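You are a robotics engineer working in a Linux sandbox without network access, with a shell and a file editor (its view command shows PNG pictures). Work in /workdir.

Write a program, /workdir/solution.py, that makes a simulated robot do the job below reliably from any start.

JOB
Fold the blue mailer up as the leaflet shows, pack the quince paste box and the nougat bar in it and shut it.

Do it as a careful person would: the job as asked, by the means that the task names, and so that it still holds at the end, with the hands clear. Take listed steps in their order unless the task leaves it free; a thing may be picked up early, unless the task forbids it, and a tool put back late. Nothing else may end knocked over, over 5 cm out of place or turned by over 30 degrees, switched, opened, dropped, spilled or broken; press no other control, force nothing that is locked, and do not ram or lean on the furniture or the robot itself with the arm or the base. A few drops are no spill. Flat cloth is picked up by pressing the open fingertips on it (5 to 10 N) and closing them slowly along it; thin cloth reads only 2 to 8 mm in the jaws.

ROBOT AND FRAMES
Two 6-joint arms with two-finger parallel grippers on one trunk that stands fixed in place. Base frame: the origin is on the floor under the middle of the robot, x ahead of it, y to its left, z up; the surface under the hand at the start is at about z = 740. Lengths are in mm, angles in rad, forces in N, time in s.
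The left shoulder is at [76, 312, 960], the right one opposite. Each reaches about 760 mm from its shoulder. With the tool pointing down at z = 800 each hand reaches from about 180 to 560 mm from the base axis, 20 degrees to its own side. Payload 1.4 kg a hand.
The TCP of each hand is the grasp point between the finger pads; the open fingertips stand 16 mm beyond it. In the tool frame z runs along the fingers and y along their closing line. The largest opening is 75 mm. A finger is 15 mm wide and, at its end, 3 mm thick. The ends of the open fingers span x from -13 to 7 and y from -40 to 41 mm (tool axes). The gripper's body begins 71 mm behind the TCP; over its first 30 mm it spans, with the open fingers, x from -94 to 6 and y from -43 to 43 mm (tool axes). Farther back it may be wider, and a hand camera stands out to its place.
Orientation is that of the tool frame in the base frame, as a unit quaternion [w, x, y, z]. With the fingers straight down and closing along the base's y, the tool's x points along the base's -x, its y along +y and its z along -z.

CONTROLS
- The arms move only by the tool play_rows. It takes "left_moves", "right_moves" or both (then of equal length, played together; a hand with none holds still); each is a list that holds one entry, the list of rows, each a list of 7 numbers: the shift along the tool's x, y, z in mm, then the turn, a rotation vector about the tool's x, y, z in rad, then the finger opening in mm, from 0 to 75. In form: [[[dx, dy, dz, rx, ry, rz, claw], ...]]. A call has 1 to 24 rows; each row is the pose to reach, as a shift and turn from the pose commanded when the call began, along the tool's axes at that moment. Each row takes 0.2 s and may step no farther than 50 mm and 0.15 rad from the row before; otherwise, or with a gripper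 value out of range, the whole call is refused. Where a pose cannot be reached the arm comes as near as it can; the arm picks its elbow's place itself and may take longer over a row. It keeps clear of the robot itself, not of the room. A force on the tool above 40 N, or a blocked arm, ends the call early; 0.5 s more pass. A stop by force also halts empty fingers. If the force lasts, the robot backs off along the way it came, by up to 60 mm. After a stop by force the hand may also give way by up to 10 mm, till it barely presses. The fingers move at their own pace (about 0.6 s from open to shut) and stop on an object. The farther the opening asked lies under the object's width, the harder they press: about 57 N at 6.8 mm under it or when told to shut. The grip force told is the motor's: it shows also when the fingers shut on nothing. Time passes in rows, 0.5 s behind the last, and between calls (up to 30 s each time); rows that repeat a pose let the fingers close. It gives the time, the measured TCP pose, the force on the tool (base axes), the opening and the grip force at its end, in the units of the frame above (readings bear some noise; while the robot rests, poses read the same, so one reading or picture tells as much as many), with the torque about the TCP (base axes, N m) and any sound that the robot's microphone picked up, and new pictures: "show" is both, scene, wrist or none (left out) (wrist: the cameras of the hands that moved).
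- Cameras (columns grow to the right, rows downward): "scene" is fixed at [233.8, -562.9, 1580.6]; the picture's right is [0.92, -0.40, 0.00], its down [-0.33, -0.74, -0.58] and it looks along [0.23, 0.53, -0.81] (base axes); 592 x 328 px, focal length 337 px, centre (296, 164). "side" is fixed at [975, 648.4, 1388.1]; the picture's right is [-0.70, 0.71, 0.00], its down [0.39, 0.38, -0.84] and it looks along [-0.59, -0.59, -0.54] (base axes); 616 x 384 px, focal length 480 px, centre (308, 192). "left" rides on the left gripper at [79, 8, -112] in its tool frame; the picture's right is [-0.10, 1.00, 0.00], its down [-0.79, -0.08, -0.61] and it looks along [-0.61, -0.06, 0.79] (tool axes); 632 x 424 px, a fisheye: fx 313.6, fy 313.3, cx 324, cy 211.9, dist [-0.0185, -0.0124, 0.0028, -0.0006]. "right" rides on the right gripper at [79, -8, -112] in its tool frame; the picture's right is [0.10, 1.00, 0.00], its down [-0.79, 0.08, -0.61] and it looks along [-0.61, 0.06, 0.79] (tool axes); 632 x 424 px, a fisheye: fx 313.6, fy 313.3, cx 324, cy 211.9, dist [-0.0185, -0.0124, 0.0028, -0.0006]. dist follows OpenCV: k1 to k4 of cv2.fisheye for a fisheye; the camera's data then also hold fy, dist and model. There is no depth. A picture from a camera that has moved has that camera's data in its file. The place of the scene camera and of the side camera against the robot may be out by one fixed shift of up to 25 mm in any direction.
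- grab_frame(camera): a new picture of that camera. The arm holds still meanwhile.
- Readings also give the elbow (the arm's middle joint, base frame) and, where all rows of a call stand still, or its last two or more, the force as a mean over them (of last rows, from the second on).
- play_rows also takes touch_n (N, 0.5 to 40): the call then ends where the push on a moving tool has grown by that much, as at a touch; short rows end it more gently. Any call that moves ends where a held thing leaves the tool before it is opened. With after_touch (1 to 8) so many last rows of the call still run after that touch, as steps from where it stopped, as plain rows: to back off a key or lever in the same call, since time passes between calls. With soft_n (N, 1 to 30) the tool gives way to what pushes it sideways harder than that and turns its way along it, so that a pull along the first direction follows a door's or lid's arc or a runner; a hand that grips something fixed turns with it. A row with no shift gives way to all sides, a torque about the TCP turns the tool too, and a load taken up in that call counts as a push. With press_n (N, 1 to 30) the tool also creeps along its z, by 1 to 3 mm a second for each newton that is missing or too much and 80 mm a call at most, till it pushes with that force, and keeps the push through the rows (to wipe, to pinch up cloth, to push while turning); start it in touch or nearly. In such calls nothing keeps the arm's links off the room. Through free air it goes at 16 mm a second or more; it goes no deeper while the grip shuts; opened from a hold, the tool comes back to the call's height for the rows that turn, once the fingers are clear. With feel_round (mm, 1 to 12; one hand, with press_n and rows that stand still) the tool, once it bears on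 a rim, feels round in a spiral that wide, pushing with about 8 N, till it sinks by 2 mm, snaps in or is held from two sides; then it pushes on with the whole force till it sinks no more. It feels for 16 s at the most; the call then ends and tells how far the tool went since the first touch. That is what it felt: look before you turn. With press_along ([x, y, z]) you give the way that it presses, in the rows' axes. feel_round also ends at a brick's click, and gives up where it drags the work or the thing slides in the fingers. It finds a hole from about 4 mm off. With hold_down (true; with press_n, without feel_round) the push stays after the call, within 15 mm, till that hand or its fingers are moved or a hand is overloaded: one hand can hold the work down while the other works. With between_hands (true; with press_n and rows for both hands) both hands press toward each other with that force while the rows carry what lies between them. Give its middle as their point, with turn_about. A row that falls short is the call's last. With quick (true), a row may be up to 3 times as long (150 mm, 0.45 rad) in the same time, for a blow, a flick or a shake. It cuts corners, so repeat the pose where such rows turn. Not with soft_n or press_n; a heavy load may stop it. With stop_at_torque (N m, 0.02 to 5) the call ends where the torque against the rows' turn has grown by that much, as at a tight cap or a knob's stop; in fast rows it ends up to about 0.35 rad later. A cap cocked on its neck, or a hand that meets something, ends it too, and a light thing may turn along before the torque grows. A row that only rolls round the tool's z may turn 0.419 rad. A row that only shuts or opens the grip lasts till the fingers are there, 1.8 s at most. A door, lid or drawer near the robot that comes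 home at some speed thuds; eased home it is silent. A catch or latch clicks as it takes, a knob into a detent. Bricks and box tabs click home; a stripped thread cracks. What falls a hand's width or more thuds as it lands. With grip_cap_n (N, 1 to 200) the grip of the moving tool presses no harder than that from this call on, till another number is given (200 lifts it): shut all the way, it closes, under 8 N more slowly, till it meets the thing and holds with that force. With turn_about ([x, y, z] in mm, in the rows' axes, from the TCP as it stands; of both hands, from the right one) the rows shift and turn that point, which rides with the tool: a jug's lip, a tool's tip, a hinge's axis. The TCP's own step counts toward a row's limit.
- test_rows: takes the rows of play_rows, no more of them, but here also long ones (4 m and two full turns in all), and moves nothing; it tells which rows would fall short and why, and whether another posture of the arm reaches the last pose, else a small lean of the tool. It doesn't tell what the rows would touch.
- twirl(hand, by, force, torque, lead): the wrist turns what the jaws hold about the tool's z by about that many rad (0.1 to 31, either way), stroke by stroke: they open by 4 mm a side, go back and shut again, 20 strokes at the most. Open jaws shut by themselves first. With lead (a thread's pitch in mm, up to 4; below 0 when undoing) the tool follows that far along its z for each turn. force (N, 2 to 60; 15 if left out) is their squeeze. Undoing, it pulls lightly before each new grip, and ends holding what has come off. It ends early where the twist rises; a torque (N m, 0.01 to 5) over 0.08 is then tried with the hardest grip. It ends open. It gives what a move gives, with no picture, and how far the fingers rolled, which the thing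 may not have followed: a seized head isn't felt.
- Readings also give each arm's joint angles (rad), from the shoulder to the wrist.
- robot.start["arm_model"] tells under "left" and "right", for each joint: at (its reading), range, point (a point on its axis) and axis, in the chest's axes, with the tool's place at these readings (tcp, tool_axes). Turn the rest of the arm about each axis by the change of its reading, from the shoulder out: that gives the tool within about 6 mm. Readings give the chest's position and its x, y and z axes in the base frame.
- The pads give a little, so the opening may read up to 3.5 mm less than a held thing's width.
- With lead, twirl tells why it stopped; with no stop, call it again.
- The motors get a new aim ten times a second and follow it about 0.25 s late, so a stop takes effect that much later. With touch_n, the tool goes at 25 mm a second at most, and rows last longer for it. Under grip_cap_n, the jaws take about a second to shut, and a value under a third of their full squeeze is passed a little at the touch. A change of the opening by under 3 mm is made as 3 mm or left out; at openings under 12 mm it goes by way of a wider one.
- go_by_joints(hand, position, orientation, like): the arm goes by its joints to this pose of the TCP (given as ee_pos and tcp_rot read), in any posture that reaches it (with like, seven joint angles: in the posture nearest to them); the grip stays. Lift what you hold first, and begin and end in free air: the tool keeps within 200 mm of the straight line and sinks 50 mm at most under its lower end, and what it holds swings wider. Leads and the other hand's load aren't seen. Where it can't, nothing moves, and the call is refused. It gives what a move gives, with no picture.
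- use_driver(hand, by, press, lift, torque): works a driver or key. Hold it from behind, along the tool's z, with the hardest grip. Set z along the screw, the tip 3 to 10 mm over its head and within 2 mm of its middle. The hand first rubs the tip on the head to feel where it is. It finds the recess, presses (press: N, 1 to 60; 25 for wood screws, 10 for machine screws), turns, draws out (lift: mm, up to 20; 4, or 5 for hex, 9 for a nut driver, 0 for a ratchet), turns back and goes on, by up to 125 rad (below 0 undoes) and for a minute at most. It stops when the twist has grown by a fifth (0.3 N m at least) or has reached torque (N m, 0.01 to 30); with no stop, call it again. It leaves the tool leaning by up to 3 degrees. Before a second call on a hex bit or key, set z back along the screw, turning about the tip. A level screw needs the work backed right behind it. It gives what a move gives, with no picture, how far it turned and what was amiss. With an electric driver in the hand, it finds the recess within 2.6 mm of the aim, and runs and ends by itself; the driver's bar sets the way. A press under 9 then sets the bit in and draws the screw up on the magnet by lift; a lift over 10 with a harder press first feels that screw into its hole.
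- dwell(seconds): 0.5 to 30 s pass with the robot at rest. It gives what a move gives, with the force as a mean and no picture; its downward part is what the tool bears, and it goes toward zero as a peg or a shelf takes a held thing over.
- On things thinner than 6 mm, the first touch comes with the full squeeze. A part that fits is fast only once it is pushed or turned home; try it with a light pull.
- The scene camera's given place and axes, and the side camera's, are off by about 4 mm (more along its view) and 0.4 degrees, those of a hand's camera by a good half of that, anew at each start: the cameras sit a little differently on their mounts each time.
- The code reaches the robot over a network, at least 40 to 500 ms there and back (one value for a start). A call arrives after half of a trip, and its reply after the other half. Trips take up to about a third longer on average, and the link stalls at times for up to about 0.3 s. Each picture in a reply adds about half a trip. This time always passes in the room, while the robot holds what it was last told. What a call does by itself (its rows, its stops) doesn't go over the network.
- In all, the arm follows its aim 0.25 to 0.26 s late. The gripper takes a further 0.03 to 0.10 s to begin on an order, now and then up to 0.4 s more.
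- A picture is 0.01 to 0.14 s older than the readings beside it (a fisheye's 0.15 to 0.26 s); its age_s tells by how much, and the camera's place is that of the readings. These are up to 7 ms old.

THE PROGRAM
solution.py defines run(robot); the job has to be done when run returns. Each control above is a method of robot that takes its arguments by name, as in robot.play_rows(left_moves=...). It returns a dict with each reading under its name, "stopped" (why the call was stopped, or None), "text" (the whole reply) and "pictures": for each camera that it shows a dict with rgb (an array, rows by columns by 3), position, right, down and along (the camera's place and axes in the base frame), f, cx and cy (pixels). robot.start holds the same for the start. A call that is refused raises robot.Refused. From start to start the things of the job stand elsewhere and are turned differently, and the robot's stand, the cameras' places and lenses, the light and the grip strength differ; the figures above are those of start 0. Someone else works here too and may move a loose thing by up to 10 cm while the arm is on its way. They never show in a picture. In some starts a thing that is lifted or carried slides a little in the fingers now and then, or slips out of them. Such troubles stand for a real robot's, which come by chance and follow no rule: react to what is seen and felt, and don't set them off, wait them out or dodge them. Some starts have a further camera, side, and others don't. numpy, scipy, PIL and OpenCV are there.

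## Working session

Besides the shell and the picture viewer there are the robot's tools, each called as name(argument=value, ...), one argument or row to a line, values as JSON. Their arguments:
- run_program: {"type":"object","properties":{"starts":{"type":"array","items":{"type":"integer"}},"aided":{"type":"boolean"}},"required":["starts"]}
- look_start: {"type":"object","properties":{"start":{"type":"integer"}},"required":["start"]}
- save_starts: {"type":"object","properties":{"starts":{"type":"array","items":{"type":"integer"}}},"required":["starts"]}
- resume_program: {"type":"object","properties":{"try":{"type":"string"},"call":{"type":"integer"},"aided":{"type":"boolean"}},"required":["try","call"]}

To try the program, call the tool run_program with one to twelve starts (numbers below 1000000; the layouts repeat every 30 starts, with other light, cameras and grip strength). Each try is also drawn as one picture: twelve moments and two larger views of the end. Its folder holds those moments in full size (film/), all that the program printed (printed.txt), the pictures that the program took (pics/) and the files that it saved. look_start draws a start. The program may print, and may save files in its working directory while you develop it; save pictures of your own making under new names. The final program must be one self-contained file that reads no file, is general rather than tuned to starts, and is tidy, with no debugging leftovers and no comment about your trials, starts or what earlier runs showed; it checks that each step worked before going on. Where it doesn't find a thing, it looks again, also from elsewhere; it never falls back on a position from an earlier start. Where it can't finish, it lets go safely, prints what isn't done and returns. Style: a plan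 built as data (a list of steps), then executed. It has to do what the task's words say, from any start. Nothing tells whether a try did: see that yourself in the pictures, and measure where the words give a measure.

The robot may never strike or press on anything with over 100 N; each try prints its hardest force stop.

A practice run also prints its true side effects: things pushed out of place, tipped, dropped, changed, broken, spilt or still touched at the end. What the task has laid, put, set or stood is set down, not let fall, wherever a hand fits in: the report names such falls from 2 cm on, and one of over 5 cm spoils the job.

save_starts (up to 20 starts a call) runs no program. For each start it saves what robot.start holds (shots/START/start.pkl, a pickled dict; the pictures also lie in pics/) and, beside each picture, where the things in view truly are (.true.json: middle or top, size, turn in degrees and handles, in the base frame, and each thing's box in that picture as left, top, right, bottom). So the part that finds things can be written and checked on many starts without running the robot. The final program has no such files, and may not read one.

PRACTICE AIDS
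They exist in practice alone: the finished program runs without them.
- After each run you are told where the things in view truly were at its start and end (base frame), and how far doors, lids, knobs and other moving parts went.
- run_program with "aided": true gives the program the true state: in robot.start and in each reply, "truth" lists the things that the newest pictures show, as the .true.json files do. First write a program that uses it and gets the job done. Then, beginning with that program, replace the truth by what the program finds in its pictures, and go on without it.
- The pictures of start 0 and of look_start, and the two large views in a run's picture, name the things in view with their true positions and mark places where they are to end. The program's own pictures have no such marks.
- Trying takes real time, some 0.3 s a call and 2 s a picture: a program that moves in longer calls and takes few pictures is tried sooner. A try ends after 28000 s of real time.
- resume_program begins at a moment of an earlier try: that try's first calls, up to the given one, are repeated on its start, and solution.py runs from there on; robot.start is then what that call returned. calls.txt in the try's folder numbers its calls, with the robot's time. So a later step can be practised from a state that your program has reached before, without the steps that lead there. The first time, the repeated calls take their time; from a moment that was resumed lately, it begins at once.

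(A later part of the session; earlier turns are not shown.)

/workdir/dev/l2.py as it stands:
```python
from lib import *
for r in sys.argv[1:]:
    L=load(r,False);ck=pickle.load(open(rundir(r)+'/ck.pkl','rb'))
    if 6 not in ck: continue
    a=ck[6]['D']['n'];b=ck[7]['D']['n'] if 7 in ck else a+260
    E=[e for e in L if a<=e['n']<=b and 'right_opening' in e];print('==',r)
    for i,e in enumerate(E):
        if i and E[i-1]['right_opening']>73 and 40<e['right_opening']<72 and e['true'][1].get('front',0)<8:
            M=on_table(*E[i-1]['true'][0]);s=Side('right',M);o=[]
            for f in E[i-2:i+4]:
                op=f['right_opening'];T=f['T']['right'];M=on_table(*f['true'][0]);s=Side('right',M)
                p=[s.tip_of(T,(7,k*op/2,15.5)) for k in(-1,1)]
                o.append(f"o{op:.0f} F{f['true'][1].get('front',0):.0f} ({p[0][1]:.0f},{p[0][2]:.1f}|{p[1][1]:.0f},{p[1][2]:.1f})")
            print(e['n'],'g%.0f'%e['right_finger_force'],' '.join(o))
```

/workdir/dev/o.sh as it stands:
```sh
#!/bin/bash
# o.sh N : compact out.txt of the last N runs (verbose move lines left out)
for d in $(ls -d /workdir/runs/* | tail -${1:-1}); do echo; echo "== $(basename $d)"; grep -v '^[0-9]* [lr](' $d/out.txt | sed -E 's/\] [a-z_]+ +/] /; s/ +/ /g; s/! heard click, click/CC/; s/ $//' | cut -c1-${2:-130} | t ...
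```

run_program(
  starts=[66,68,69,70,71,74,76,77],
  aided=true,
)

```text
start 66: the program ran to its end; ended at 1440 s after 801 calls; force stops 0; side effects: none; picture: runs/062_start66/film.png
truly, at the start (base frame, mm): blue mailer middle [458.0, -44.0, 741.0], turned -78.0 degrees; quince paste box middle [552.0, 338.0, 749.0], turned -85.0 degrees; blue mailer inside top [462.0, -44.0, 743.0], turned -78.0 degrees; nougat bar middle [547.0, -433.0, 748.0], turned -18.0 degrees; blue mailer right front ear middle [396.0, -181.0, 741.0], turned to -0.0 degrees (shut 90.0, open 0.0); blue mailer front wall middle [369.0, -63.0, 741.0], turned to 0.0 degrees (shut 90.0, open 0.0); blue mailer right outer wall middle [485.0, -172.0, 741.0], turned to -0.0 degrees (shut 90.0, open 0.0); blue mailer right wall top middle [492.0, -206.0, 741.0], turned to 0.0 degrees (shut 90.0, open 0.0); blue mailer right inner wall middle [499.0, -239.0, 741.0], turned to 0.0 degrees (shut 90.0, open 0.0); blue mailer right back ear middle [570.0, -145.0, 741.0], turned to 0.0 degrees (shut 90.0, open 0.0); blue mailer left front ear middle [345.0, 56.0, 741.0], turned to -0.0 degrees (shut 90.0, open 0.0); blue mailer back wall middle [546.0, -26.0, 741.0], turned to -0.0 degrees (shut 90.0, open 0.0); blue mailer left outer wall middle [431.0, 83.0, 741.0], turned to -0.0 degrees (shut 90.0, open 0.0); blue mailer left wall top middle [424.0, 117.0, 741.0], turned to 0.0 degrees (shut 90.0, open 0.0); blue mailer right lid wing middle [657.0, -115.0, 741.0], turned to 0.0 degrees (shut 90.0, open 0.0); blue mailer left back ear middle [520.0, 93.0, 741.0], turned to 0.0 degrees (shut 90.0, open 0.0)
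truly, at the end (base frame, mm): blue mailer middle [453.0, -2.0, 741.0], turned -53.0 degrees; quince paste box middle [449.0, 4.0, 752.0], turned 125.0 degrees; blue mailer inside top [456.0, 0.0, 743.0], turned -53.0 degrees; nougat bar middle [464.0, -11.0, 770.0], turned 124.0 degrees; blue mailer left wall top middle [395.0, 73.0, 805.0], turned to 81.9 degrees (shut 90.0, open 0.0); blue mailer left back ear middle [421.0, 93.0, 771.0], turned to 89.5 degrees (shut 90.0, open 0.0); blue mailer left outer wall middle [393.0, 76.0, 773.0], turned to 89.6 degrees (shut 90.0, open 0.0); blue mailer left inner wall middle [398.0, 70.0, 774.0], turned to 97.3 degrees (shut 90.0, open 0.0); blue mailer left lid wing middle [402.0, 66.0, 779.0], turned to 95.1 degrees (shut 90.0, open 0.0); blue mailer left front ear middle [369.0, 53.0, 772.0], turned to 89.5 degrees (shut 90.0, open 0.0); blue mailer right front ear middle [484.0, -98.0, 772.0], turned to 89.5 degrees (shut 90.0, open 0.0); blue mailer right wall top middle [511.0, -78.0, 805.0], turned to 81.0 degrees (shut 90.0, open 0.0); blue mailer front wall middle [406.0, -38.0, 773.0], turned to 89.3 degrees (shut 90.0, open 0.0); blue mailer tuck flap middle [408.0, -36.0, 772.0], turned to 88.4 degrees (shut 90.0, open 0.0); blue mailer lid middle [453.0, -2.0, 802.0], turned to 91.2 degrees (shut 90.0, open 0.0); blue mailer right lid wing middle [507.0, -71.0, 779.0], turned to 89.1 degrees (shut 90.0, open 0.0)
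truly, parts that move: blue mailer right front ear turns from 90 (shut) to 0 (open) degrees: -0 at the start, -27.8 to 156 on the way, 89.5 at the end; blue mailer front wall turns from 90 (shut) to 0 (open) degrees: 0 at the start, 0 to 148.2 on the way, 89.3 at the end; blue mailer right outer wall turns from 90 (shut) to 0 (open) degrees: -0 at the start, -0 to 90.4 on the way, 89.6 at the end; blue mailer right wall top turns from 90 (shut) to 0 (open) degrees: 0 at the start, 0 to 98.2 on the way, 81 at the end; blue mailer right inner wall turns from 90 (shut) to 0 (open) degrees: 0 at the start, 0 to 106.3 on the way, 98.3 at the end; blue mailer right back ear turns from 90 (shut) to 0 (open) degrees: 0 at the start, -23.2 to 156.3 on the way, 89.5 at the end; blue mailer left front ear turns from 90 (shut) to 0 (open) degrees: -0 at the start, -27.8 to 156.5 on the way, 89.5 at the end; blue mailer back wall turns from 90 (shut) to 0 (open) degrees: -0 at the start, -0 to 146 on the way, 91.1 at the end

start 68: the program ran to its end; ended at 1707 s after 798 calls; force stops 0; side effects: none; picture: runs/062_start68/film.png
truly, at the start (base frame, mm): blue mailer middle [371.0, -117.0, 741.0], turned -48.0 degrees; quince paste box middle [433.0, 206.0, 749.0], turned 0.0 degrees; blue mailer inside top [374.0, -114.0, 743.0], turned -48.0 degrees; nougat bar middle [375.0, -447.0, 748.0], turned 84.0 degrees; blue mailer right front ear middle [387.0, -267.0, 741.0], turned to -0.0 degrees (shut 90.0, open 0.0); blue mailer right outer wall middle [459.0, -213.0, 741.0], turned to -0.0 degrees (shut 90.0, open 0.0); blue mailer right wall top middle [482.0, -239.0, 741.0], turned to 0.0 degrees (shut 90.0, open 0.0); blue mailer right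 inner wall middle [505.0, -264.0, 741.0], turned to 0.0 degrees (shut 90.0, open 0.0); blue mailer front wall middle [305.0, -178.0, 741.0], turned to 0.0 degrees (shut 90.0, open 0.0); blue mailer right back ear middle [519.0, -147.0, 741.0], turned to 0.0 degrees (shut 90.0, open 0.0); blue mailer back wall middle [439.0, -56.0, 741.0], turned to -0.0 degrees (shut 90.0, open 0.0); blue mailer left front ear middle [224.0, -87.0, 741.0], turned to -0.0 degrees (shut 90.0, open 0.0); blue mailer left outer wall middle [284.0, -21.0, 741.0], turned to -0.0 degrees (shut 90.0, open 0.0); blue mailer right lid wing middle [579.0, -78.0, 741.0], turned to 0.0 degrees (shut 90.0, open 0.0); blue mailer left wall top middle [261.0, 5.0, 741.0], turned to 0.0 degrees (shut 90.0, open 0.0); blue mailer lid middle [504.0, 4.0, 741.0], turned to -0.0 degrees (shut 90.0, open 0.0)
truly, at the end (base frame, mm): blue mailer middle [456.0, 7.0, 741.0], turned -52.0 degrees; quince paste box middle [457.0, 19.0, 752.0], turned -53.0 degrees; nougat bar middle [464.0, -3.0, 770.0], turned -53.0 degrees; blue mailer left wall top middle [397.0, 82.0, 805.0], turned to 83.0 degrees (shut 90.0, open 0.0); blue mailer left outer wall middle [395.0, 84.0, 773.0], turned to 89.6 degrees (shut 90.0, open 0.0); blue mailer left lid wing middle [403.0, 75.0, 779.0], turned to 92.8 degrees (shut 90.0, open 0.0); blue mailer left inner wall middle [400.0, 79.0, 774.0], turned to 96.3 degrees (shut 90.0, open 0.0); blue mailer left front ear middle [371.0, 61.0, 772.0], turned to 89.5 degrees (shut 90.0, open 0.0); blue mailer right front ear middle [489.0, -88.0, 772.0], turned to 89.5 degrees (shut 90.0, open 0.0); blue mailer right wall top middle [515.0, -68.0, 805.0], turned to 81.3 degrees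 (shut 90.0, open 0.0); blue mailer front wall middle [409.0, -30.0, 773.0], turned to 89.2 degrees (shut 90.0, open 0.0); blue mailer tuck flap middle [412.0, -28.0, 772.0], turned to 88.4 degrees (shut 90.0, open 0.0); blue mailer right lid wing middle [511.0, -61.0, 779.0], turned to 89.1 degrees (shut 90.0, open 0.0); blue mailer lid middle [456.0, 7.0, 802.0], turned to 91.2 degrees (shut 90.0, open 0.0); blue mailer right outer wall middle [517.0, -71.0, 773.0], turned to 89.6 degrees (shut 90.0, open 0.0); blue mailer right inner wall middle [513.0, -65.0, 775.0], turned to 98.0 degrees (shut 90.0, open 0.0)
truly, parts that move: blue mailer right front ear turns from 90 (shut) to 0 (open) degrees: -0 at the start, -27.8 to 156.7 on the way, 89.5 at the end; blue mailer right outer wall turns from 90 (shut) to 0 (open) degrees: -0 at the start, -0 to 90.4 on the way, 89.6 at the end; blue mailer right wall top turns from 90 (shut) to 0 (open) degrees: 0 at the start, 0 to 99.7 on the way, 81.3 at the end; blue mailer right inner wall turns from 90 (shut) to 0 (open) degrees: 0 at the start, 0 to 105 on the way, 98 at the end; blue mailer front wall turns from 90 (shut) to 0 (open) degrees: 0 at the start, 0 to 148.2 on the way, 89.2 at the end; blue mailer right back ear turns from 90 (shut) to 0 (open) degrees: 0 at the start, -20.7 to 154.3 on the way, 89.5 at the end; blue mailer back wall turns from 90 (shut) to 0 (open) degrees: -0 at the start, -0 to 145 on the way, 91.1 at the end; blue mailer left front ear turns from 90 (shut) to 0 (open) degrees: -0 at the start, -27.8 to 156.2 on the way, 89.5 at the end

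start 69: the program ran to its end; ended at 1517 s after 845 calls; force stops 0; side effects: none; picture: runs/062_start69/film.png
truly, at the start (base frame, mm): blue mailer middle [410.0, 9.0, 741.0], turned 174.0 degrees; quince paste box middle [464.0, 289.0, 749.0], turned -127.0 degrees; blue mailer inside top [410.0, 5.0, 743.0], turned 174.0 degrees; nougat bar middle [363.0, -418.0, 748.0], turned 153.0 degrees; blue mailer right front ear middle [299.0, 110.0, 741.0], turned to -0.0 degrees (shut 90.0, open 0.0); blue mailer right outer wall middle [281.0, 22.0, 741.0], turned to -0.0 degrees (shut 90.0, open 0.0); blue mailer front wall middle [420.0, 98.0, 741.0], turned to 0.0 degrees (shut 90.0, open 0.0); blue mailer right wall top middle [246.0, 26.0, 741.0], turned to -0.0 degrees (shut 90.0, open 0.0); blue mailer right lid wing middle [282.0, -159.0, 741.0], turned to 0.0 degrees (shut 90.0, open 0.0); blue mailer right inner wall middle [212.0, 29.0, 741.0], turned to -0.0 degrees (shut 90.0, open 0.0); blue mailer right back ear middle [281.0, -68.0, 741.0], turned to 0.0 degrees (shut 90.0, open 0.0); blue mailer lid middle [392.0, -170.0, 741.0], turned to -0.0 degrees (shut 90.0, open 0.0); blue mailer tuck flap middle [383.0, -255.0, 741.0], turned to -0.0 degrees (shut 90.0, open 0.0); blue mailer back wall middle [401.0, -82.0, 741.0], turned to -0.0 degrees (shut 90.0, open 0.0); blue mailer left front ear middle [540.0, 85.0, 741.0], turned to -0.0 degrees (shut 90.0, open 0.0); blue mailer left lid wing middle [501.0, -182.0, 741.0], turned to 0.0 degrees (shut 90.0, open 0.0)
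truly, at the end (base frame, mm): blue mailer middle [459.0, 16.0, 741.0], turned -50.0 degrees; quince paste box middle [458.0, 26.0, 752.0], turned 129.0 degrees; blue mailer inside top [462.0, 18.0, 743.0], turned -50.0 degrees; nougat bar middle [471.0, 12.0, 770.0], turned -52.0 degrees; blue mailer left wall top middle [397.0, 88.0, 805.0], turned to 81.9 degrees (shut 90.0, open 0.0); blue mailer left back ear middle [422.0, 109.0, 771.0], turned to 89.5 degrees (shut 90.0, open 0.0); blue mailer left outer wall middle [395.0, 91.0, 773.0], turned to 89.6 degrees (shut 90.0, open 0.0); blue mailer left lid wing middle [403.0, 82.0, 779.0], turned to 89.6 degrees (shut 90.0, open 0.0); blue mailer left inner wall middle [400.0, 85.0, 774.0], turned to 97.4 degrees (shut 90.0, open 0.0); blue mailer left front ear middle [372.0, 67.0, 772.0], turned to 89.5 degrees (shut 90.0, open 0.0); blue mailer right front ear middle [495.0, -78.0, 772.0], turned to 89.5 degrees (shut 90.0, open 0.0); blue mailer right wall top middle [521.0, -57.0, 805.0], turned to 80.7 degrees (shut 90.0, open 0.0); blue mailer front wall middle [414.0, -23.0, 773.0], turned to 89.2 degrees (shut 90.0, open 0.0); blue mailer lid middle [459.0, 16.0, 802.0], turned to 91.1 degrees (shut 90.0, open 0.0); blue mailer tuck flap middle [416.0, -21.0, 772.0], turned to 88.5 degrees (shut 90.0, open 0.0); blue mailer right lid wing middle [516.0, -51.0, 779.0], turned to 89.1 degrees (shut 90.0, open 0.0)
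truly, parts that move: blue mailer right front ear turns from 90 (shut) to 0 (open) degrees: -0 at the start, -27.8 to 154.4 on the way, 89.5 at the end; blue mailer right outer wall turns from 90 (shut) to 0 (open) degrees: -0 at the start, -0 to 90.4 on the way, 89.6 at the end; blue mailer front wall turns from 90 (shut) to 0 (open) degrees: 0 at the start, 0 to 148.1 on the way, 89.2 at the end; blue mailer right wall top turns from 90 (shut) to 0 (open) degrees: -0 at the start, -0 to 99.8 on the way, 80.7 at the end; blue mailer right lid wing turns from 90 (shut) to 0 (open) degrees: 0 at the start, -27.3 to 147.8 on the way, 89.1 at the end; blue mailer right inner wall turns from 90 (shut) to 0 (open) degrees: -0 at the start, -0 to 104.2 on the way, 98.5 at the end; blue mailer right back ear turns from 90 (shut) to 0 (open) degrees: 0 at the start, -21.1 to 152.3 on the way, 89.5 at the end; blue mailer lid turns from 90 (shut) to 0 (open) degrees: -0 at the start, -1.9 to 91.1 on the way, 91.1 at the end

start 70: the program ran to its end; ended at 1617 s after 926 calls; force stops 0; side effects: none; picture: runs/062_start70/film.png
truly, at the start (base frame, mm): blue mailer middle [440.0, 145.0, 741.0], turned 167.0 degrees; quince paste box middle [231.0, 300.0, 749.0], turned -24.0 degrees; blue mailer inside top [439.0, 141.0, 743.0], turned 167.0 degrees; nougat bar middle [402.0, -314.0, 748.0], turned -32.0 degrees; blue mailer tuck flap middle [380.0, -113.0, 741.0], turned to -0.0 degrees (shut 90.0, open 0.0); blue mailer right lid wing middle [292.0, -6.0, 741.0], turned to 0.0 degrees (shut 90.0, open 0.0); blue mailer lid middle [399.0, -30.0, 741.0], turned to -0.0 degrees (shut 90.0, open 0.0); blue mailer right front ear middle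 [342.0, 259.0, 741.0], turned to -0.0 degrees (shut 90.0, open 0.0); blue mailer right back ear middle [302.0, 85.0, 741.0], turned to 0.0 degrees (shut 90.0, open 0.0); blue mailer back wall middle [420.0, 57.0, 741.0], turned to -0.0 degrees (shut 90.0, open 0.0); blue mailer right wall top middle [279.0, 182.0, 741.0], turned to 0.0 degrees (shut 90.0, open 0.0); blue mailer right outer wall middle [313.0, 174.0, 741.0], turned to -0.0 degrees (shut 90.0, open 0.0); blue mailer right inner wall middle [246.0, 190.0, 741.0], turned to 0.0 degrees (shut 90.0, open 0.0); blue mailer left lid wing middle [507.0, -55.0, 741.0], turned to 0.0 degrees (shut 90.0, open 0.0); blue mailer front wall middle [460.0, 233.0, 741.0], turned to 0.0 degrees (shut 90.0, open 0.0); blue mailer left back ear middle [538.0, 31.0, 741.0], turned to 0.0 degrees (shut 90.0, open 0.0)
truly, at the end (base frame, mm): blue mailer middle [450.0, 16.0, 741.0], turned -51.0 degrees; quince paste box middle [451.0, 29.0, 752.0], turned -52.0 degrees; blue mailer inside top [453.0, 18.0, 743.0], turned -51.0 degrees; nougat bar middle [458.0, 8.0, 770.0], turned 129.0 degrees; blue mailer left wall top middle [390.0, 89.0, 805.0], turned to 81.8 degrees (shut 90.0, open 0.0); blue mailer left back ear middle [415.0, 110.0, 771.0], turned to 89.5 degrees (shut 90.0, open 0.0); blue mailer left outer wall middle [388.0, 92.0, 773.0], turned to 89.6 degrees (shut 90.0, open 0.0); blue mailer left lid wing middle [396.0, 83.0, 779.0], turned to 92.1 degrees (shut 90.0, open 0.0); blue mailer left inner wall middle [393.0, 87.0, 774.0], turned to 97.5 degrees (shut 90.0, open 0.0); blue mailer left front ear middle [365.0, 68.0, 772.0], turned to 89.5 degrees (shut 90.0, open 0.0); blue mailer right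 front ear middle [485.0, -79.0, 772.0], turned to 89.5 degrees (shut 90.0, open 0.0); blue mailer right wall top middle [511.0, -58.0, 805.0], turned to 80.8 degrees (shut 90.0, open 0.0); blue mailer front wall middle [404.0, -22.0, 773.0], turned to 89.2 degrees (shut 90.0, open 0.0); blue mailer lid middle [451.0, 16.0, 802.0], turned to 91.2 degrees (shut 90.0, open 0.0); blue mailer tuck flap middle [407.0, -20.0, 772.0], turned to 88.4 degrees (shut 90.0, open 0.0); blue mailer right lid wing middle [506.0, -52.0, 779.0], turned to 89.1 degrees (shut 90.0, open 0.0)
truly, parts that move: blue mailer tuck flap turns from 90 (shut) to 0 (open) degrees: -0 at the start, -0 to 121.2 on the way, 88.4 at the end; blue mailer right lid wing turns from 90 (shut) to 0 (open) degrees: 0 at the start, -26.6 to 148.5 on the way, 89.1 at the end; blue mailer lid turns from 90 (shut) to 0 (open) degrees: -0 at the start, -4 to 91.2 on the way, 91.2 at the end; blue mailer right front ear turns from 90 (shut) to 0 (open) degrees: -0 at the start, -27.8 to 157 on the way, 89.5 at the end; blue mailer right back ear turns from 90 (shut) to 0 (open) degrees: 0 at the start, -22.6 to 155.9 on the way, 89.5 at the end; blue mailer back wall turns from 90 (shut) to 0 (open) degrees: -0 at the start, -0.1 to 145.7 on the way, 91.1 at the end; blue mailer right wall top turns from 90 (shut) to 0 (open) degrees: 0 at the start, 0 to 99.7 on the way, 80.8 at the end; blue mailer right outer wall turns from 90 (shut) to 0 (open) degrees: -0 at the start, -0 to 90.4 on the way, 89.6 at the end

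start 71: the program ran to its end; ended at 1571 s after 843 calls; force stops 0; side effects: none; picture: runs/062_start71/film.png
truly, at the start (base frame, mm): blue mailer middle [439.0, -15.0, 741.0], turned -10.0 degrees; quince paste box middle [276.0, 295.0, 749.0], turned -149.0 degrees; blue mailer inside top [440.0, -11.0, 743.0], turned -10.0 degrees; nougat bar middle [572.0, -251.0, 748.0], turned -101.0 degrees; blue mailer left back ear middle [336.0, 94.0, 741.0], turned to 0.0 degrees (shut 90.0, open 0.0); blue mailer left lid wing middle [362.0, 182.0, 741.0], turned to 0.0 degrees (shut 90.0, open 0.0); blue mailer left wall top middle [277.0, 14.0, 741.0], turned to 0.0 degrees (shut 90.0, open 0.0); blue mailer left outer wall middle [311.0, 8.0, 741.0], turned to -0.0 degrees (shut 90.0, open 0.0); blue mailer left inner wall middle [243.0, 20.0, 741.0], turned to 0.0 degrees (shut 90.0, open 0.0); blue mailer back wall middle [455.0, 75.0, 741.0], turned to -0.0 degrees (shut 90.0, open 0.0); blue mailer lid middle [471.0, 162.0, 741.0], turned to -0.0 degrees (shut 90.0, open 0.0); blue mailer tuck flap middle [486.0, 246.0, 741.0], turned to -0.0 degrees (shut 90.0, open 0.0); blue mailer left front ear middle [304.0, -81.0, 741.0], turned to -0.0 degrees (shut 90.0, open 0.0); blue mailer front wall middle [424.0, -104.0, 741.0], turned to 0.0 degrees (shut 90.0, open 0.0); blue mailer right lid wing middle [579.0, 143.0, 741.0], turned to 0.0 degrees (shut 90.0, open 0.0); blue mailer right back ear middle [574.0, 52.0, 741.0], turned to 0.0 degrees (shut 90.0, open 0.0)
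truly, at the end (base frame, mm): blue mailer middle [455.0, -12.0, 741.0], turned -53.0 degrees; quince paste box middle [458.0, -1.0, 752.0], turned 126.0 degrees; blue mailer inside top [459.0, -10.0, 743.0], turned -53.0 degrees; nougat bar middle [472.0, -20.0, 770.0], turned 124.0 degrees; blue mailer left wall top middle [398.0, 64.0, 805.0], turned to 82.1 degrees (shut 90.0, open 0.0); blue mailer left back ear middle [424.0, 83.0, 771.0], turned to 89.5 degrees (shut 90.0, open 0.0); blue mailer left outer wall middle [396.0, 67.0, 773.0], turned to 89.6 degrees (shut 90.0, open 0.0); blue mailer left lid wing middle [404.0, 57.0, 779.0], turned to 91.5 degrees (shut 90.0, open 0.0); blue mailer left inner wall middle [401.0, 61.0, 774.0], turned to 97.2 degrees (shut 90.0, open 0.0); blue mailer left front ear middle [372.0, 44.0, 772.0], turned to 89.5 degrees (shut 90.0, open 0.0); blue mailer right front ear middle [486.0, -108.0, 772.0], turned to 89.5 degrees (shut 90.0, open 0.0); blue mailer right wall top middle [513.0, -88.0, 805.0], turned to 80.6 degrees (shut 90.0, open 0.0); blue mailer front wall middle [408.0, -48.0, 773.0], turned to 89.2 degrees (shut 90.0, open 0.0); blue mailer tuck flap middle [410.0, -46.0, 772.0], turned to 88.5 degrees (shut 90.0, open 0.0); blue mailer right lid wing middle [507.0, -80.0, 779.0], turned to 93.6 degrees (shut 90.0, open 0.0); blue mailer right inner wall middle [510.0, -85.0, 775.0], turned to 98.7 degrees (shut 90.0, open 0.0)
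truly, parts that move: blue mailer left back ear turns from 90 (shut) to 0 (open) degrees: 0 at the start, -21 to 153.3 on the way, 89.5 at the end; blue mailer left lid wing turns from 90 (shut) to 0 (open) degrees: 0 at the start, 0 to 153.6 on the way, 91.5 at the end; blue mailer left wall top turns from 90 (shut) to 0 (open) degrees: 0 at the start, 0 to 98 on the way, 82.1 at the end; blue mailer left outer wall turns from 90 (shut) to 0 (open) degrees: -0 at the start, -0 to 90.5 on the way, 89.6 at the end; blue mailer left inner wall turns from 90 (shut) to 0 (open) degrees: 0 at the start, 0 to 107.8 on the way, 97.2 at the end; blue mailer back wall turns from 90 (shut) to 0 (open) degrees: -0 at the start, -0.1 to 145.1 on the way, 91.2 at the end; blue mailer lid turns from 90 (shut) to 0 (open) degrees: -0 at the start, -1.2 to 91.1 on the way, 91.1 at the end; blue mailer tuck flap turns from 90 (shut) to 0 (open) degrees: -0 at the start, -0.1 to 129 on the way, 88.5 at the end

start 74: the program ran to its end; ended at 1505 s after 806 calls; force stops 0; side effects: none; picture: runs/062_start74/film.png
truly, at the start (base frame, mm): blue mailer middle [353.0, 51.0, 741.0], turned -74.0 degrees; quince paste box middle [445.0, 317.0, 749.0], turned 69.0 degrees; blue mailer inside top [357.0, 52.0, 743.0], turned -74.0 degrees; nougat bar middle [506.0, -240.0, 748.0], turned -2.0 degrees; blue mailer left wall top middle [307.0, 209.0, 741.0], turned to 0.0 degrees (shut 90.0, open 0.0); blue mailer left inner wall middle [298.0, 242.0, 741.0], turned to 0.0 degrees (shut 90.0, open 0.0); blue mailer left outer wall middle [317.0, 176.0, 741.0], turned to -0.0 degrees (shut 90.0, open 0.0); blue mailer left back ear middle [405.0, 192.0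, 741.0], turned to 0.0 degrees (shut 90.0, open 0.0); blue mailer left front ear middle [234.0, 143.0, 741.0], turned to -0.0 degrees (shut 90.0, open 0.0); blue mailer left lid wing middle [495.0, 207.0, 741.0], turned to 0.0 degrees (shut 90.0, open 0.0); blue mailer back wall middle [440.0, 76.0, 741.0], turned to -0.0 degrees (shut 90.0, open 0.0); blue mailer front wall middle [266.0, 26.0, 741.0], turned to 0.0 degrees (shut 90.0, open 0.0); blue mailer lid middle [525.0, 101.0, 741.0], turned to -0.0 degrees (shut 90.0, open 0.0); blue mailer tuck flap middle [607.0, 124.0, 741.0], turned to -0.0 degrees (shut 90.0, open 0.0); blue mailer right back ear middle [472.0, -41.0, 741.0], turned to 0.0 degrees (shut 90.0, open 0.0); blue mailer right outer wall middle [389.0, -74.0, 741.0], turned to -0.0 degrees (shut 90.0, open 0.0)
truly, at the end (base frame, mm): blue mailer middle [467.0, 13.0, 741.0], turned -49.0 degrees; quince paste box middle [465.0, 26.0, 752.0], turned -51.0 degrees; blue mailer inside top [470.0, 15.0, 743.0], turned -49.0 degrees; nougat bar middle [482.0, 8.0, 770.0], turned 127.0 degrees; blue mailer left wall top middle [405.0, 85.0, 805.0], turned to 82.0 degrees (shut 90.0, open 0.0); blue mailer left back ear middle [430.0, 106.0, 771.0], turned to 89.5 degrees (shut 90.0, open 0.0); blue mailer left outer wall middle [403.0, 88.0, 773.0], turned to 89.6 degrees (shut 90.0, open 0.0); blue mailer left lid wing middle [413.0, 78.0, 779.0], turned to 94.6 degrees (shut 90.0, open 0.0); blue mailer left inner wall middle [408.0, 82.0, 774.0], turned to 97.3 degrees (shut 90.0, open 0.0); blue mailer left front ear middle [380.0, 63.0, 772.0], turned to 89.5 degrees (shut 90.0, open 0.0); blue mailer right front ear middle [504.0, -81.0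, 772.0], turned to 89.5 degrees (shut 90.0, open 0.0); blue mailer right wall top middle [529.0, -60.0, 805.0], turned to 80.6 degrees (shut 90.0, open 0.0); blue mailer front wall middle [422.0, -26.0, 773.0], turned to 89.3 degrees (shut 90.0, open 0.0); blue mailer lid middle [468.0, 13.0, 802.0], turned to 91.5 degrees (shut 90.0, open 0.0); blue mailer tuck flap middle [425.0, -24.0, 772.0], turned to 88.1 degrees (shut 90.0, open 0.0); blue mailer back wall middle [512.0, 51.0, 773.0], turned to 90.8 degrees (shut 90.0, open 0.0)
truly, parts that move: blue mailer left wall top turns from 90 (shut) to 0 (open) degrees: 0 at the start, 0 to 98.8 on the way, 82 at the end; blue mailer left inner wall turns from 90 (shut) to 0 (open) degrees: 0 at the start, 0 to 108.3 on the way, 97.3 at the end; blue mailer left outer wall turns from 90 (shut) to 0 (open) degrees: -0 at the start, -0 to 90.5 on the way, 89.6 at the end; blue mailer left back ear turns from 90 (shut) to 0 (open) degrees: 0 at the start, -22.7 to 155 on the way, 89.5 at the end; blue mailer left front ear turns from 90 (shut) to 0 (open) degrees: -0 at the start, -27.8 to 157 on the way, 89.5 at the end; blue mailer left lid wing turns from 90 (shut) to 0 (open) degrees: 0 at the start, 0 to 158.7 on the way, 94.6 at the end; blue mailer back wall turns from 90 (shut) to 0 (open) degrees: -0 at the start, -0.1 to 145.8 on the way, 90.8 at the end; blue mailer front wall turns from 90 (shut) to 0 (open) degrees: 0 at the start, 0 to 148.3 on the way, 89.3 at the end

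start 76: the program ran to its end; ended at 1033 s after 539 calls; force stops 0; side effects: none; picture: runs/062_start76/film.png
truly, at the start (base frame, mm): blue mailer middle [424.0, -21.0, 741.0], turned 125.0 degrees; quince paste box middle [489.0, 293.0, 749.0], turned -2.0 degrees; blue mailer inside top [420.0, -24.0, 743.0], turned 125.0 degrees; nougat bar middle [443.0, -344.0, 748.0], turned -128.0 degrees; blue mailer left lid wing middle [339.0, -215.0, 741.0], turned to 0.0 degrees (shut 90.0, open 0.0); blue mailer left back ear middle [420.0, -172.0, 741.0], turned to 0.0 degrees (shut 90.0, open 0.0); blue mailer lid middle [277.0, -124.0, 741.0], turned to -0.0 degrees (shut 90.0, open 0.0); blue mailer back wall middle [349.0, -73.0, 741.0], turned to -0.0 degrees (shut 90.0, open 0.0); blue mailer tuck flap middle [207.0, -173.0, 741.0], turned to -0.0 degrees (shut 90.0, open 0.0); blue mailer left outer wall middle [498.0, -128.0, 741.0], turned to -0.0 degrees (shut 90.0, open 0.0); blue mailer left wall top middle [518.0, -157.0, 741.0], turned to 0.0 degrees (shut 90.0, open 0.0); blue mailer left inner wall middle [538.0, -185.0, 741.0], turned to 0.0 degrees (shut 90.0, open 0.0); blue mailer right lid wing middle [213.0, -34.0, 741.0], turned to 0.0 degrees (shut 90.0, open 0.0); blue mailer right back ear middle [281.0, 27.0, 741.0], turned to 0.0 degrees (shut 90.0, open 0.0); blue mailer left front ear middle [566.0, -70.0, 741.0], turned to -0.0 degrees (shut 90.0, open 0.0); blue mailer front wall middle [498.0, 30.0, 741.0], turned to 0.0 degrees (shut 90.0, open 0.0)
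truly, at the end (base frame, mm): blue mailer middle [376.0, -47.0, 742.0], turned -135.0 degrees; quince paste box middle [382.0, 443.0, 749.0], turned 1.0 degrees; blue mailer inside top [379.0, -50.0, 743.0], turned -135.0 degrees; nougat bar middle [386.0, -441.0, 748.0], turned -119.0 degrees; blue mailer right back ear middle [354.0, -196.0, 742.0], turned to 0.1 degrees (shut 90.0, open 0.0); blue mailer right lid wing middle [427.0, -253.0, 742.0], turned to 0.1 degrees (shut 90.0, open 0.0); blue mailer right wall top middle [260.0, -164.0, 742.0], turned to 0.0 degrees (shut 90.0, open 0.0); blue mailer right inner wall middle [236.0, -189.0, 742.0], turned to 0.0 degrees (shut 90.0, open 0.0); blue mailer right outer wall middle [285.0, -140.0, 742.0], turned to 0.0 degrees (shut 90.0, open 0.0); blue mailer left front ear middle [398.0, 102.0, 742.0], turned to 0.1 degrees (shut 90.0, open 0.0); blue mailer lid middle [504.0, -174.0, 742.0], turned to 0.0 degrees (shut 90.0, open 0.0); blue mailer back wall middle [441.0, -111.0, 742.0], turned to -0.0 degrees (shut 90.0, open 0.0); blue mailer tuck flap middle [564.0, -234.0, 742.0], turned to 0.0 degrees (shut 90.0, open 0.0); blue mailer right front ear middle [228.0, -71.0, 742.0], turned to 0.1 degrees (shut 90.0, open 0.0); blue mailer left inner wall middle [516.0, 94.0, 742.0], turned to -0.0 degrees (shut 90.0, open 0.0); blue mailer left wall top middle [492.0, 70.0, 742.0], turned to -0.0 degrees (shut 90.0, open 0.0)
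truly, parts that move: blue mailer left lid wing turns from 90 (shut) to 0 (open) degrees: 0 at the start, 0 to 0.1 on the way, 0.1 at the end; blue mailer left back ear turns from 90 (shut) to 0 (open) degrees: 0 at the start, 0 to 0 on the way, 0 at the end; blue mailer lid turns from 90 (shut) to 0 (open) degrees: -0 at the start, -0 to -0 on the way, 0 at the end; blue mailer back wall turns from 90 (shut) to 0 (open) degrees: -0 at the start, -0 to -0 on the way, -0 at the end; blue mailer tuck flap turns from 90 (shut) to 0 (open) degrees: -0 at the start, -0 to -0 on the way, 0 at the end; blue mailer left outer wall turns from 90 (shut) to 0 (open) degrees: -0 at the start, -0 to 0.1 on the way, 0 at the end; blue mailer left wall top turns from 90 (shut) to 0 (open) degrees: 0 at the start, 0 to 0 on the way, -0 at the end; blue mailer left inner wall turns from 90 (shut) to 0 (open) degrees: 0 at the start, 0 to 0 on the way, -0 at the end

start 77: the program ran to its end; ended at 1599 s after 807 calls; force stops 0; side effects: none; picture: runs/062_start77/film.png
truly, at the start (base frame, mm): blue mailer middle [484.0, 207.0, 741.0], turned -178.0 degrees; quince paste box middle [440.0, 415.0, 749.0], turned 44.0 degrees; blue mailer inside top [485.0, 203.0, 743.0], turned -178.0 degrees; nougat bar middle [232.0, 36.0, 748.0], turned -92.0 degrees; blue mailer right lid wing middle [381.0, 23.0, 741.0], turned to 0.0 degrees (shut 90.0, open 0.0); blue mailer right back ear middle [367.0, 113.0, 741.0], turned to 0.0 degrees (shut 90.0, open 0.0); blue mailer right inner wall middle [285.0, 199.0, 741.0], turned to 0.0 degrees (shut 90.0, open 0.0); blue mailer right wall top middle [320.0, 201.0, 741.0], turned to 0.0 degrees (shut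 90.0, open 0.0); blue mailer right outer wall middle [355.0, 202.0, 741.0], turned to -0.0 degrees (shut 90.0, open 0.0); blue mailer right front ear middle [360.0, 292.0, 741.0], turned to -0.0 degrees (shut 90.0, open 0.0); blue mailer lid middle [492.0, 28.0, 741.0], turned to -0.0 degrees (shut 90.0, open 0.0); blue mailer back wall middle [488.0, 117.0, 741.0], turned to -0.0 degrees (shut 90.0, open 0.0); blue mailer tuck flap middle [495.0, -57.0, 741.0], turned to -0.0 degrees (shut 90.0, open 0.0); blue mailer front wall middle [481.0, 297.0, 741.0], turned to 0.0 degrees (shut 90.0, open 0.0); blue mailer left lid wing middle [602.0, 32.0, 741.0], turned to 0.0 degrees (shut 90.0, open 0.0); blue mailer left front ear middle [602.0, 301.0, 741.0], turned to -0.0 degrees (shut 90.0, open 0.0)
truly, at the end (base frame, mm): blue mailer middle [459.0, 19.0, 741.0], turned -48.0 degrees; quince paste box middle [459.0, 31.0, 752.0], turned -50.0 degrees; blue mailer inside top [462.0, 22.0, 743.0], turned -48.0 degrees; nougat bar middle [457.0, 42.0, 770.0], turned 129.0 degrees; blue mailer left wall top middle [396.0, 90.0, 805.0], turned to 82.1 degrees (shut 90.0, open 0.0); blue mailer left back ear middle [420.0, 112.0, 771.0], turned to 89.5 degrees (shut 90.0, open 0.0); blue mailer left outer wall middle [393.0, 93.0, 773.0], turned to 89.6 degrees (shut 90.0, open 0.0); blue mailer left lid wing middle [403.0, 84.0, 779.0], turned to 93.4 degrees (shut 90.0, open 0.0); blue mailer left inner wall middle [398.0, 87.0, 774.0], turned to 97.2 degrees (shut 90.0, open 0.0); blue mailer left front ear middle [371.0, 68.0, 772.0], turned to 89.5 degrees (shut 90.0, open 0.0); blue mailer right front ear middle [498.0, -74.0, 772.0], turned to 89.5 degrees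 (shut 90.0, open 0.0); blue mailer right wall top middle [522.0, -52.0, 805.0], turned to 81.4 degrees (shut 90.0, open 0.0); blue mailer lid middle [459.0, 20.0, 802.0], turned to 91.5 degrees (shut 90.0, open 0.0); blue mailer front wall middle [415.0, -20.0, 773.0], turned to 89.3 degrees (shut 90.0, open 0.0); blue mailer tuck flap middle [417.0, -18.0, 772.0], turned to 88.1 degrees (shut 90.0, open 0.0); blue mailer back wall middle [503.0, 58.0, 773.0], turned to 90.8 degrees (shut 90.0, open 0.0)
truly, parts that move: blue mailer right lid wing turns from 90 (shut) to 0 (open) degrees: 0 at the start, -31.8 to 151.3 on the way, 90.1 at the end; blue mailer right back ear turns from 90 (shut) to 0 (open) degrees: 0 at the start, -22.8 to 156.9 on the way, 89.5 at the end; blue mailer right inner wall turns from 90 (shut) to 0 (open) degrees: 0 at the start, 0 to 99.7 on the way, 97.8 at the end; blue mailer right wall top turns from 90 (shut) to 0 (open) degrees: 0 at the start, 0 to 98.4 on the way, 81.4 at the end; blue mailer right outer wall turns from 90 (shut) to 0 (open) degrees: -0 at the start, -0.1 to 90.4 on the way, 89.6 at the end; blue mailer right front ear turns from 90 (shut) to 0 (open) degrees: -0 at the start, -27.8 to 157.3 on the way, 89.5 at the end; blue mailer lid turns from 90 (shut) to 0 (open) degrees: -0 at the start, -6.2 to 91.5 on the way, 91.5 at the end; blue mailer back wall turns from 90 (shut) to 0 (open) degrees: -0 at the start, -0.1 to 145.8 on the way, 90.8 at the end
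```

```bash
cd /workdir/dev; ./o.sh 8 90; python3 l2.py 62.66 62.68 62.69 62.70 62.71 62.74 62.76 62.77
```

```text
== 062_start66
53 [0] misfit 1.9 3.6 err (-0.1,10.5,1.4);74 [1];95 [2];101 nougat err (10,-1,2);114 [3];143 [4];211 [5] misfit 2.5 4.2 err (1.1,0.3,-0.0);258 [6] F38;279 [7] rfe-13 lfe-13 F89;322 look (-1,-1,0) rbe0/-6;343 [8] lbe-11 rbe-11 B87 L6 rW-4;380 [9] rbe92 B67;404 [10] rfe91;451 [11] lbe88;475 look (0,0,0) F79/89;475 [12] lfe92;502 CC;510 [13] lI99 lT81 lO90 lfe90 B88;542 CC;550 [14] rfe90 rI99 rT81 rO90 lbe90 rbe90;602 [15] L4;647 [16];683 [17] lW95;724 [18] rW85;759 [19];773 ! stopped the held thing;780 ! stopped the held thing;801 look (0,-2,0) T73/88;801 [20];801 END;801 t=1440 real=2091;
== 062_start68
52 [0] misfit 2.0 3.6 err (-7.8,2.3,0.1);73 [1];92 [2];113 [3];142 [4];210 [5] misfit 2.7 5.0 err (-0.0,-0.8,-0.0);257 [6] F37;278 [7] rfe-13 F88 lfe-13;318 ROOM 1 right (50,16,146,-31,74,-78) (316,10,829);321 look (-1,0,0) rbe1/-8;342 [8] rbe-9 B87 lbe-9 L7 rW-6;379 [9] rbe91 B76;407 [10] rfe92;445 [11] B64 lbe90;469 [12] lfe92;496 CC;504 [13] lfe90 B88 lO90 lI98 lT81;540 CC;548 [14] rfe90 rO90 rT81 rI98;592 look (2,4,0);599 [15] L5;647 [16];683 [17] lW93;724 [18] L2 rW88;759 look (-1,2,0) T50/56;759 [19];777 ! stopped the held thing;798 [20];798 END;798 t=1705 real=2386;
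== 062_start69
53 [0] misfit 2.9 4.4 err (-10.8,-2.5,-0.3);74 [1];98 [2];117 [3];146 [4];213 [5] misfit 2.7 5.9 err (1.4,-0.1,-0.0);260 [6] F36;281 [7] rfe-13 F88 lfe-13;324 look (-3,1,0) rbe1/-6;345 [8] L7 rW-4 B87 rbe-9 lbe-9;382 [9] B66 rbe89;410 [10] rfe91;453 [11] B76 lbe91;477 look (-2,-2,0) F82/88;477 [12] lfe95;504 CC;512 [13] B88 lfe90 lO90 lT81 lI99;544 CC;552 [14] rO90 rT80 rI99;591 ! stopped the held thing;592 pack the quince paste box: the quince paste box slipped out of the fingers;647 [15] L4;694 [16];730 look (-1,-3,0) lW97/90;730 [17] lW90;771 [18] rW88;806 [19];845 look (-1,-2,0) T73/88;845 [20];845 END;845 t=1516 real=2234;
== 062_start70
52 [0] misfit 2.1 4.0 err (2.0,-1.1,0.2);73 [1];86 ! stopped the held thing;87 set the quince paste box aside: the quince paste box slipped out of the fingers;127 ! stopped the held thing;128 set the quince paste box aside: the quince paste box slipped out of the fingers;174 [2];193 [3];222 [4];289 [5] misfit 2.3 5.6 err (0.7,-0.7,-0.3);336 [6] F35;357 [7] rfe-13 F88 lfe-13;399 ROOM 0 right (50,16,147,-31,74,-78) (315,9,829);402 look (0,0,0) rbe-1/-7;423 [8] rbe-10 B87 L4 rW-5 lbe-10;460 [9] rbe90 B70;488 look (0,-1,0) rfe-1/91 F82/90;512 [10] rfe92;550 [11] B67 lbe92;574 look (0,-1,0) lfe1/92;598 look (0,-1,0) F83/89;598 [12] lfe92;625 CC;633 [13] B88 lfe90 lbe90 lO90 lT80 lI99;669 CC;677 [14] rfe90 rO90 rT81 rI99;727 [15] L2;766 look (1,-4,0);769 look (1,-4,0);776 [16];788 look (1,-4,1);792 look (1,-4,1);812 [17] lW96;853 [18] rW88;888 look (-1,1,-1) T50/57;888 [19];905 ! stopped the held thing;926 look (1,-3,0) lW101/92;926 [20];926 END;926 t=1617 real=2319;
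== 062_start71
54 [0] misfit 2.8 11.8 err (-6.3,13.6,2.5);75 [1];94 [2];98 nougat err (-10,-6,-1);118 [3];160 [4];180 bad sighting left;227 [5] misfit 3.3 27.5 err (0.2,0.1,-0.1);274 [6] F37;295 [7] F89 lfe-13 rfe-13;331 look (0,1,0) rW12/18;359 [8] L9 lbe-9 B86 rW-5 rbe-9;396 [9] B65 rbe87;420 [10] rfe92;463 [11] lbe89 B74;491 look (-1,-1,0) F81/90;491 [12] lfe93;518 CC;526 [13] lfe90 B88 lO90 lT81 lI99;561 CC;569 [14] rfe90 rbe90 rO90 rT80 rI99;620 [15] L6;668 [16] F91;704 look (0,-4,0) lW100/92;704 [17] lW92;745 look (2,1,0) rW79/87;770 [18] L3 rW94;805 look (2,5,1);805 [19];843 look (0,-1,0) T75/88;843 [20];843 END;843 t=1570 real=2351;
== 062_start74
55 [0] misfit 2.5 4.8 err (-9.8,-0.6,-0.2);76 [1];97 [2];116 [3];145 [4];212 [5] misfit 2.5 4.6 err (0.7,0.4,0.0);258 [6] F35;279 [7] lfe-13 rfe-13 F89;319 ROOM 1 right (50,16,147,-31,75,-77) (317,6,829);343 [8] lbe-10 B87 L6 rbe-10 rW-4;380 [9] B66 rbe88;404 [10] rfe91;451 [11] lbe91 B75;475 [12] lfe92;483 look (0,-1,0) F84/91;506 CC;514 [13] lI99 lT80 lO90 lfe90 B88;546 CC;554 [14] rI99 rT80 rO90;606 [15] L4 F91;653 [16];689 [17] lW95;730 look (-1,2,0) rW98/86;730 [18] rW86;765 [19];806 look (0,-1,0) T73/88;806 [20];806 END;806 t=1505 real=2169;
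== 062_start76
52 [0] misfit 2.3 4.4 err (-0.9,-0.1,-0.5);73 [1];92 [2];111 [3];153 [4];221 [5] misfit 2.7 4.4 err (1.0,0.1,0.0);539 [6] FAILED;539 t=1032 real=1165;
== 062_start77
54 [0] misfit 1.8 3.3 err (-4.7,-2.0,-0.2);75 [1];94 [2];104 ROOM 1 left (-52,28,117,32,109,39) (230,35,785);105 ROOM 1 left (-52,32,118,27,109,39) (230,35,762);106 ROOM 1 left (-52,31,118,28,109,39) (230,35,766);108 ROOM 1 left (-52,30,117,30,109,39) (230,35,774);109 ! stopped the held thing;113 nougat err (4,-10,0);115 [3];144 [4];211 [5] misfit 2.3 4.3 err (-0.4,-1.8,-0.2);282 [6] F36;303 [7] rfe-13 F88 lfe-13;345 ROOM -3 right (52,15,149,-33,81,-72) (311,3,829);348 look (0,3,0) rbe0/-10;360 ROOM 1 right (51,14,149,-34,79,-71) (313,1,832);369 [8] rbe-10 B86 rW-10 lbe-10;406 [9] rbe91 B68;434 look (0,0,0) rfe97/91 F80/90;434 [10] rfe91;477 [11] B64 lbe92;501 [12] lfe92;524 ! stopped the held thing;528 CC;536 [13] B88 lfe90 lO90 lbe90 lT80 lI99;564 CC;572 [14] rO90 rT81 rI98 rbe90;613 look (2,4,0);616 look (2,4,0);623 [15] F90;653 [16];654 ROOM 0 right (16,55,55,83,60,-118) (478,-125,845);658 ROOM 1 right (17,54,62,78,60,-117) (471,-123,828);689 [17] lW94;730 look (1,2,0) rW99/90;730 [18] rW90;765 [19];807 look (1,0,0) T74/88;807 [20];807 END;807 t=1598 real=2231;
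== 62.66
223 g11 o75 F0 (-52,7.5|-127,5.2) o75 F0 (-51,5.7|-126,2.9) o68 F0 (-52,7.1|-121,4.1) o68 F11 (-51,7.4|-118,16.5) o67 F20 (-51,7.0|-116,25.8) o65 F30 (-54,8.2|-113,36.2)
== 62.68
222 g11 o75 F0 (-51,7.5|-126,4.9) o75 F0 (-55,4.4|-130,2.3) o68 F-0 (-54,3.9|-122,1.8) o68 F9 (-53,5.6|-121,14.0) o67 F19 (-54,4.9|-118,23.0) o65 F28 (-54,6.5|-114,33.4)
== 62.69
225 g9 o75 F-0 (-49,5.8|-124,3.4) o75 F0 (-54,1.9|-129,0.1) o70 F0 (-55,2.4|-125,0.4) o69 F9 (-54,4.6|-122,12.4) o67 F18 (-55,3.8|-120,21.7) o66 F28 (-58,4.6|-117,31.4)
== 62.70
301 g9 o75 F-0 (-52,7.9|-127,5.7) o75 F0 (-53,5.4|-128,2.8) o67 F0 (-53,5.8|-121,3.2) o66 F9 (-52,6.6|-118,13.8) o65 F18 (-54,5.8|-116,22.7) o59 F26 (-61,7.2|-115,31.9)
323 g10 o75 F8 (-52,6.4|-127,3.8) o75 F8 (-53,5.1|-128,2.4) o66 F8 (-54,5.9|-120,3.2) o64 F27 (-54,6.6|-116,24.7) o58 F46 (-60,8.7|-107,43.7) o58 F65 (-59,10.3|-91,59.1)
== 62.71
239 g10 o75 F0 (-50,5.3|-125,2.9) o75 F0 (-50,7.1|-125,3.9) o69 F0 (-51,7.2|-120,4.2) o68 F10 (-50,7.3|-117,15.3) o68 F19 (-50,7.3|-115,24.7) o66 F29 (-52,7.9|-112,35.0)
== 62.74
223 g10 o75 F-0 (-50,8.9|-125,6.3) o75 F0 (-51,2.1|-126,0.0) o65 F0 (-59,3.3|-124,1.2) o64 F10 (-57,5.5|-121,14.0) o61 F18 (-61,4.2|-119,21.6) o59 F26 (-62,5.1|-115,30.5)
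== 62.76
233 g10 o75 F0 (-49,6.4|-124,3.9) o75 F0 (-50,4.4|-125,2.2) o69 F0 (-52,5.1|-122,2.8) o68 F10 (-53,7.3|-120,16.1) o43 F0 (-58,7.0|-99,18.7) o0 F0 (-61,7.1|-61,7.1)
256 g12 o75 F0 (-50,8.3|-124,6.0) o75 F0 (-53,4.2|-128,2.1) o69 F0 (-54,5.4|-122,3.2) o68 F10 (-52,6.9|-120,15.3) o48 F0 (-54,7.2|-101,20.2) o0 F0 (-59,6.5|-59,6.5)
279 g10 o75 F0 (-49,6.9|-124,4.6) o75 F0 (-53,4.5|-128,2.3) o68 F0 (-54,5.4|-122,3.1) o68 F9 (-53,6.3|-120,14.2) o49 F0 (-58,6.9|-105,20.2) o1 F0 (-62,7.4|-63,7.6)
302 g9 o75 F0 (-48,6.2|-123,3.9) o75 F0 (-52,3.6|-127,1.4) o68 F0 (-53,4.5|-121,2.0) o61 F10 (-59,7.2|-119,16.1) o37 F0 (-64,6.8|-100,17.6) o0 F0 (-67,7.7|-67,7.7)
338 g10 o75 F0 (-50,8.0|-125,5.4) o75 F0 (-53,4.3|-127,2.1) o68 F0 (-55,4.8|-123,2.5) o60 F10 (-61,7.3|-121,16.0) o37 F0 (-64,7.4|-100,18.0) o0 F0 (-67,7.2|-67,7.2)
361 g10 o75 F0 (-50,6.0|-125,3.7) o75 F0 (-53,4.9|-127,2.9) o68 F0 (-55,6.1|-123,3.9) o62 F10 (-60,7.6|-121,16.3) o35 F0 (-65,7.4|-99,17.4) o1 F0 (-69,7.2|-69,7.4)
384 g11 o75 F0 (-51,8.1|-126,5.9) o75 F0 (-53,4.2|-128,2.2) o68 F0 (-54,5.0|-122,2.8) o68 F10 (-53,6.5|-120,15.6) o45 F0 (-56,6.4|-99,18.9) o0 F0 (-59,8.2|-60,8.3)
420 g11 o75 F0 (-49,5.1|-124,2.8) o75 F0 (-52,3.8|-127,1.6) o68 F0 (-54,4.8|-122,2.6) o68 F10 (-53,6.2|-120,14.6) o54 F0 (-55,6.5|-107,21.3) o19 F0 (-60,8.2|-77,15.8)
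444 g10 o75 F0 (-49,6.6|-124,4.0) o75 F0 (-53,4.8|-128,2.5) o68 F0 (-54,5.5|-122,3.2) o60 F10 (-60,7.4|-120,16.5) o41 F0 (-62,7.4|-101,19.3) o0 F0 (-67,7.7|-67,7.7)
467 g11 o75 F0 (-50,6.5|-124,3.9) o75 F0 (-52,5.3|-127,3.1) o69 F0 (-53,5.8|-122,3.5) o68 F10 (-53,6.4|-120,15.5) o52 F0 (-54,6.7|-104,21.6) o14 F0 (-59,7.6|-71,13.2)
== 62.77
223 g14 o74 F-0 (-50,7.6|-125,5.4) o74 F0 (-53,3.5|-127,1.3) o61 F0 (-60,4.2|-121,2.0) o60 F8 (-60,5.2|-120,12.2) o60 F16 (-60,5.2|-118,21.2) o33 F0 (-64,5.4|-94,19.2)
247 g9 o75 F1 (-49,6.6|-124,4.2) o75 F1 (-51,3.5|-126,1.3) o62 F1 (-59,3.7|-121,1.4) o58 F10 (-62,5.4|-120,12.6) o58 F18 (-62,5.8|-118,21.1) o58 F26 (-62,6.6|-115,30.4)
```

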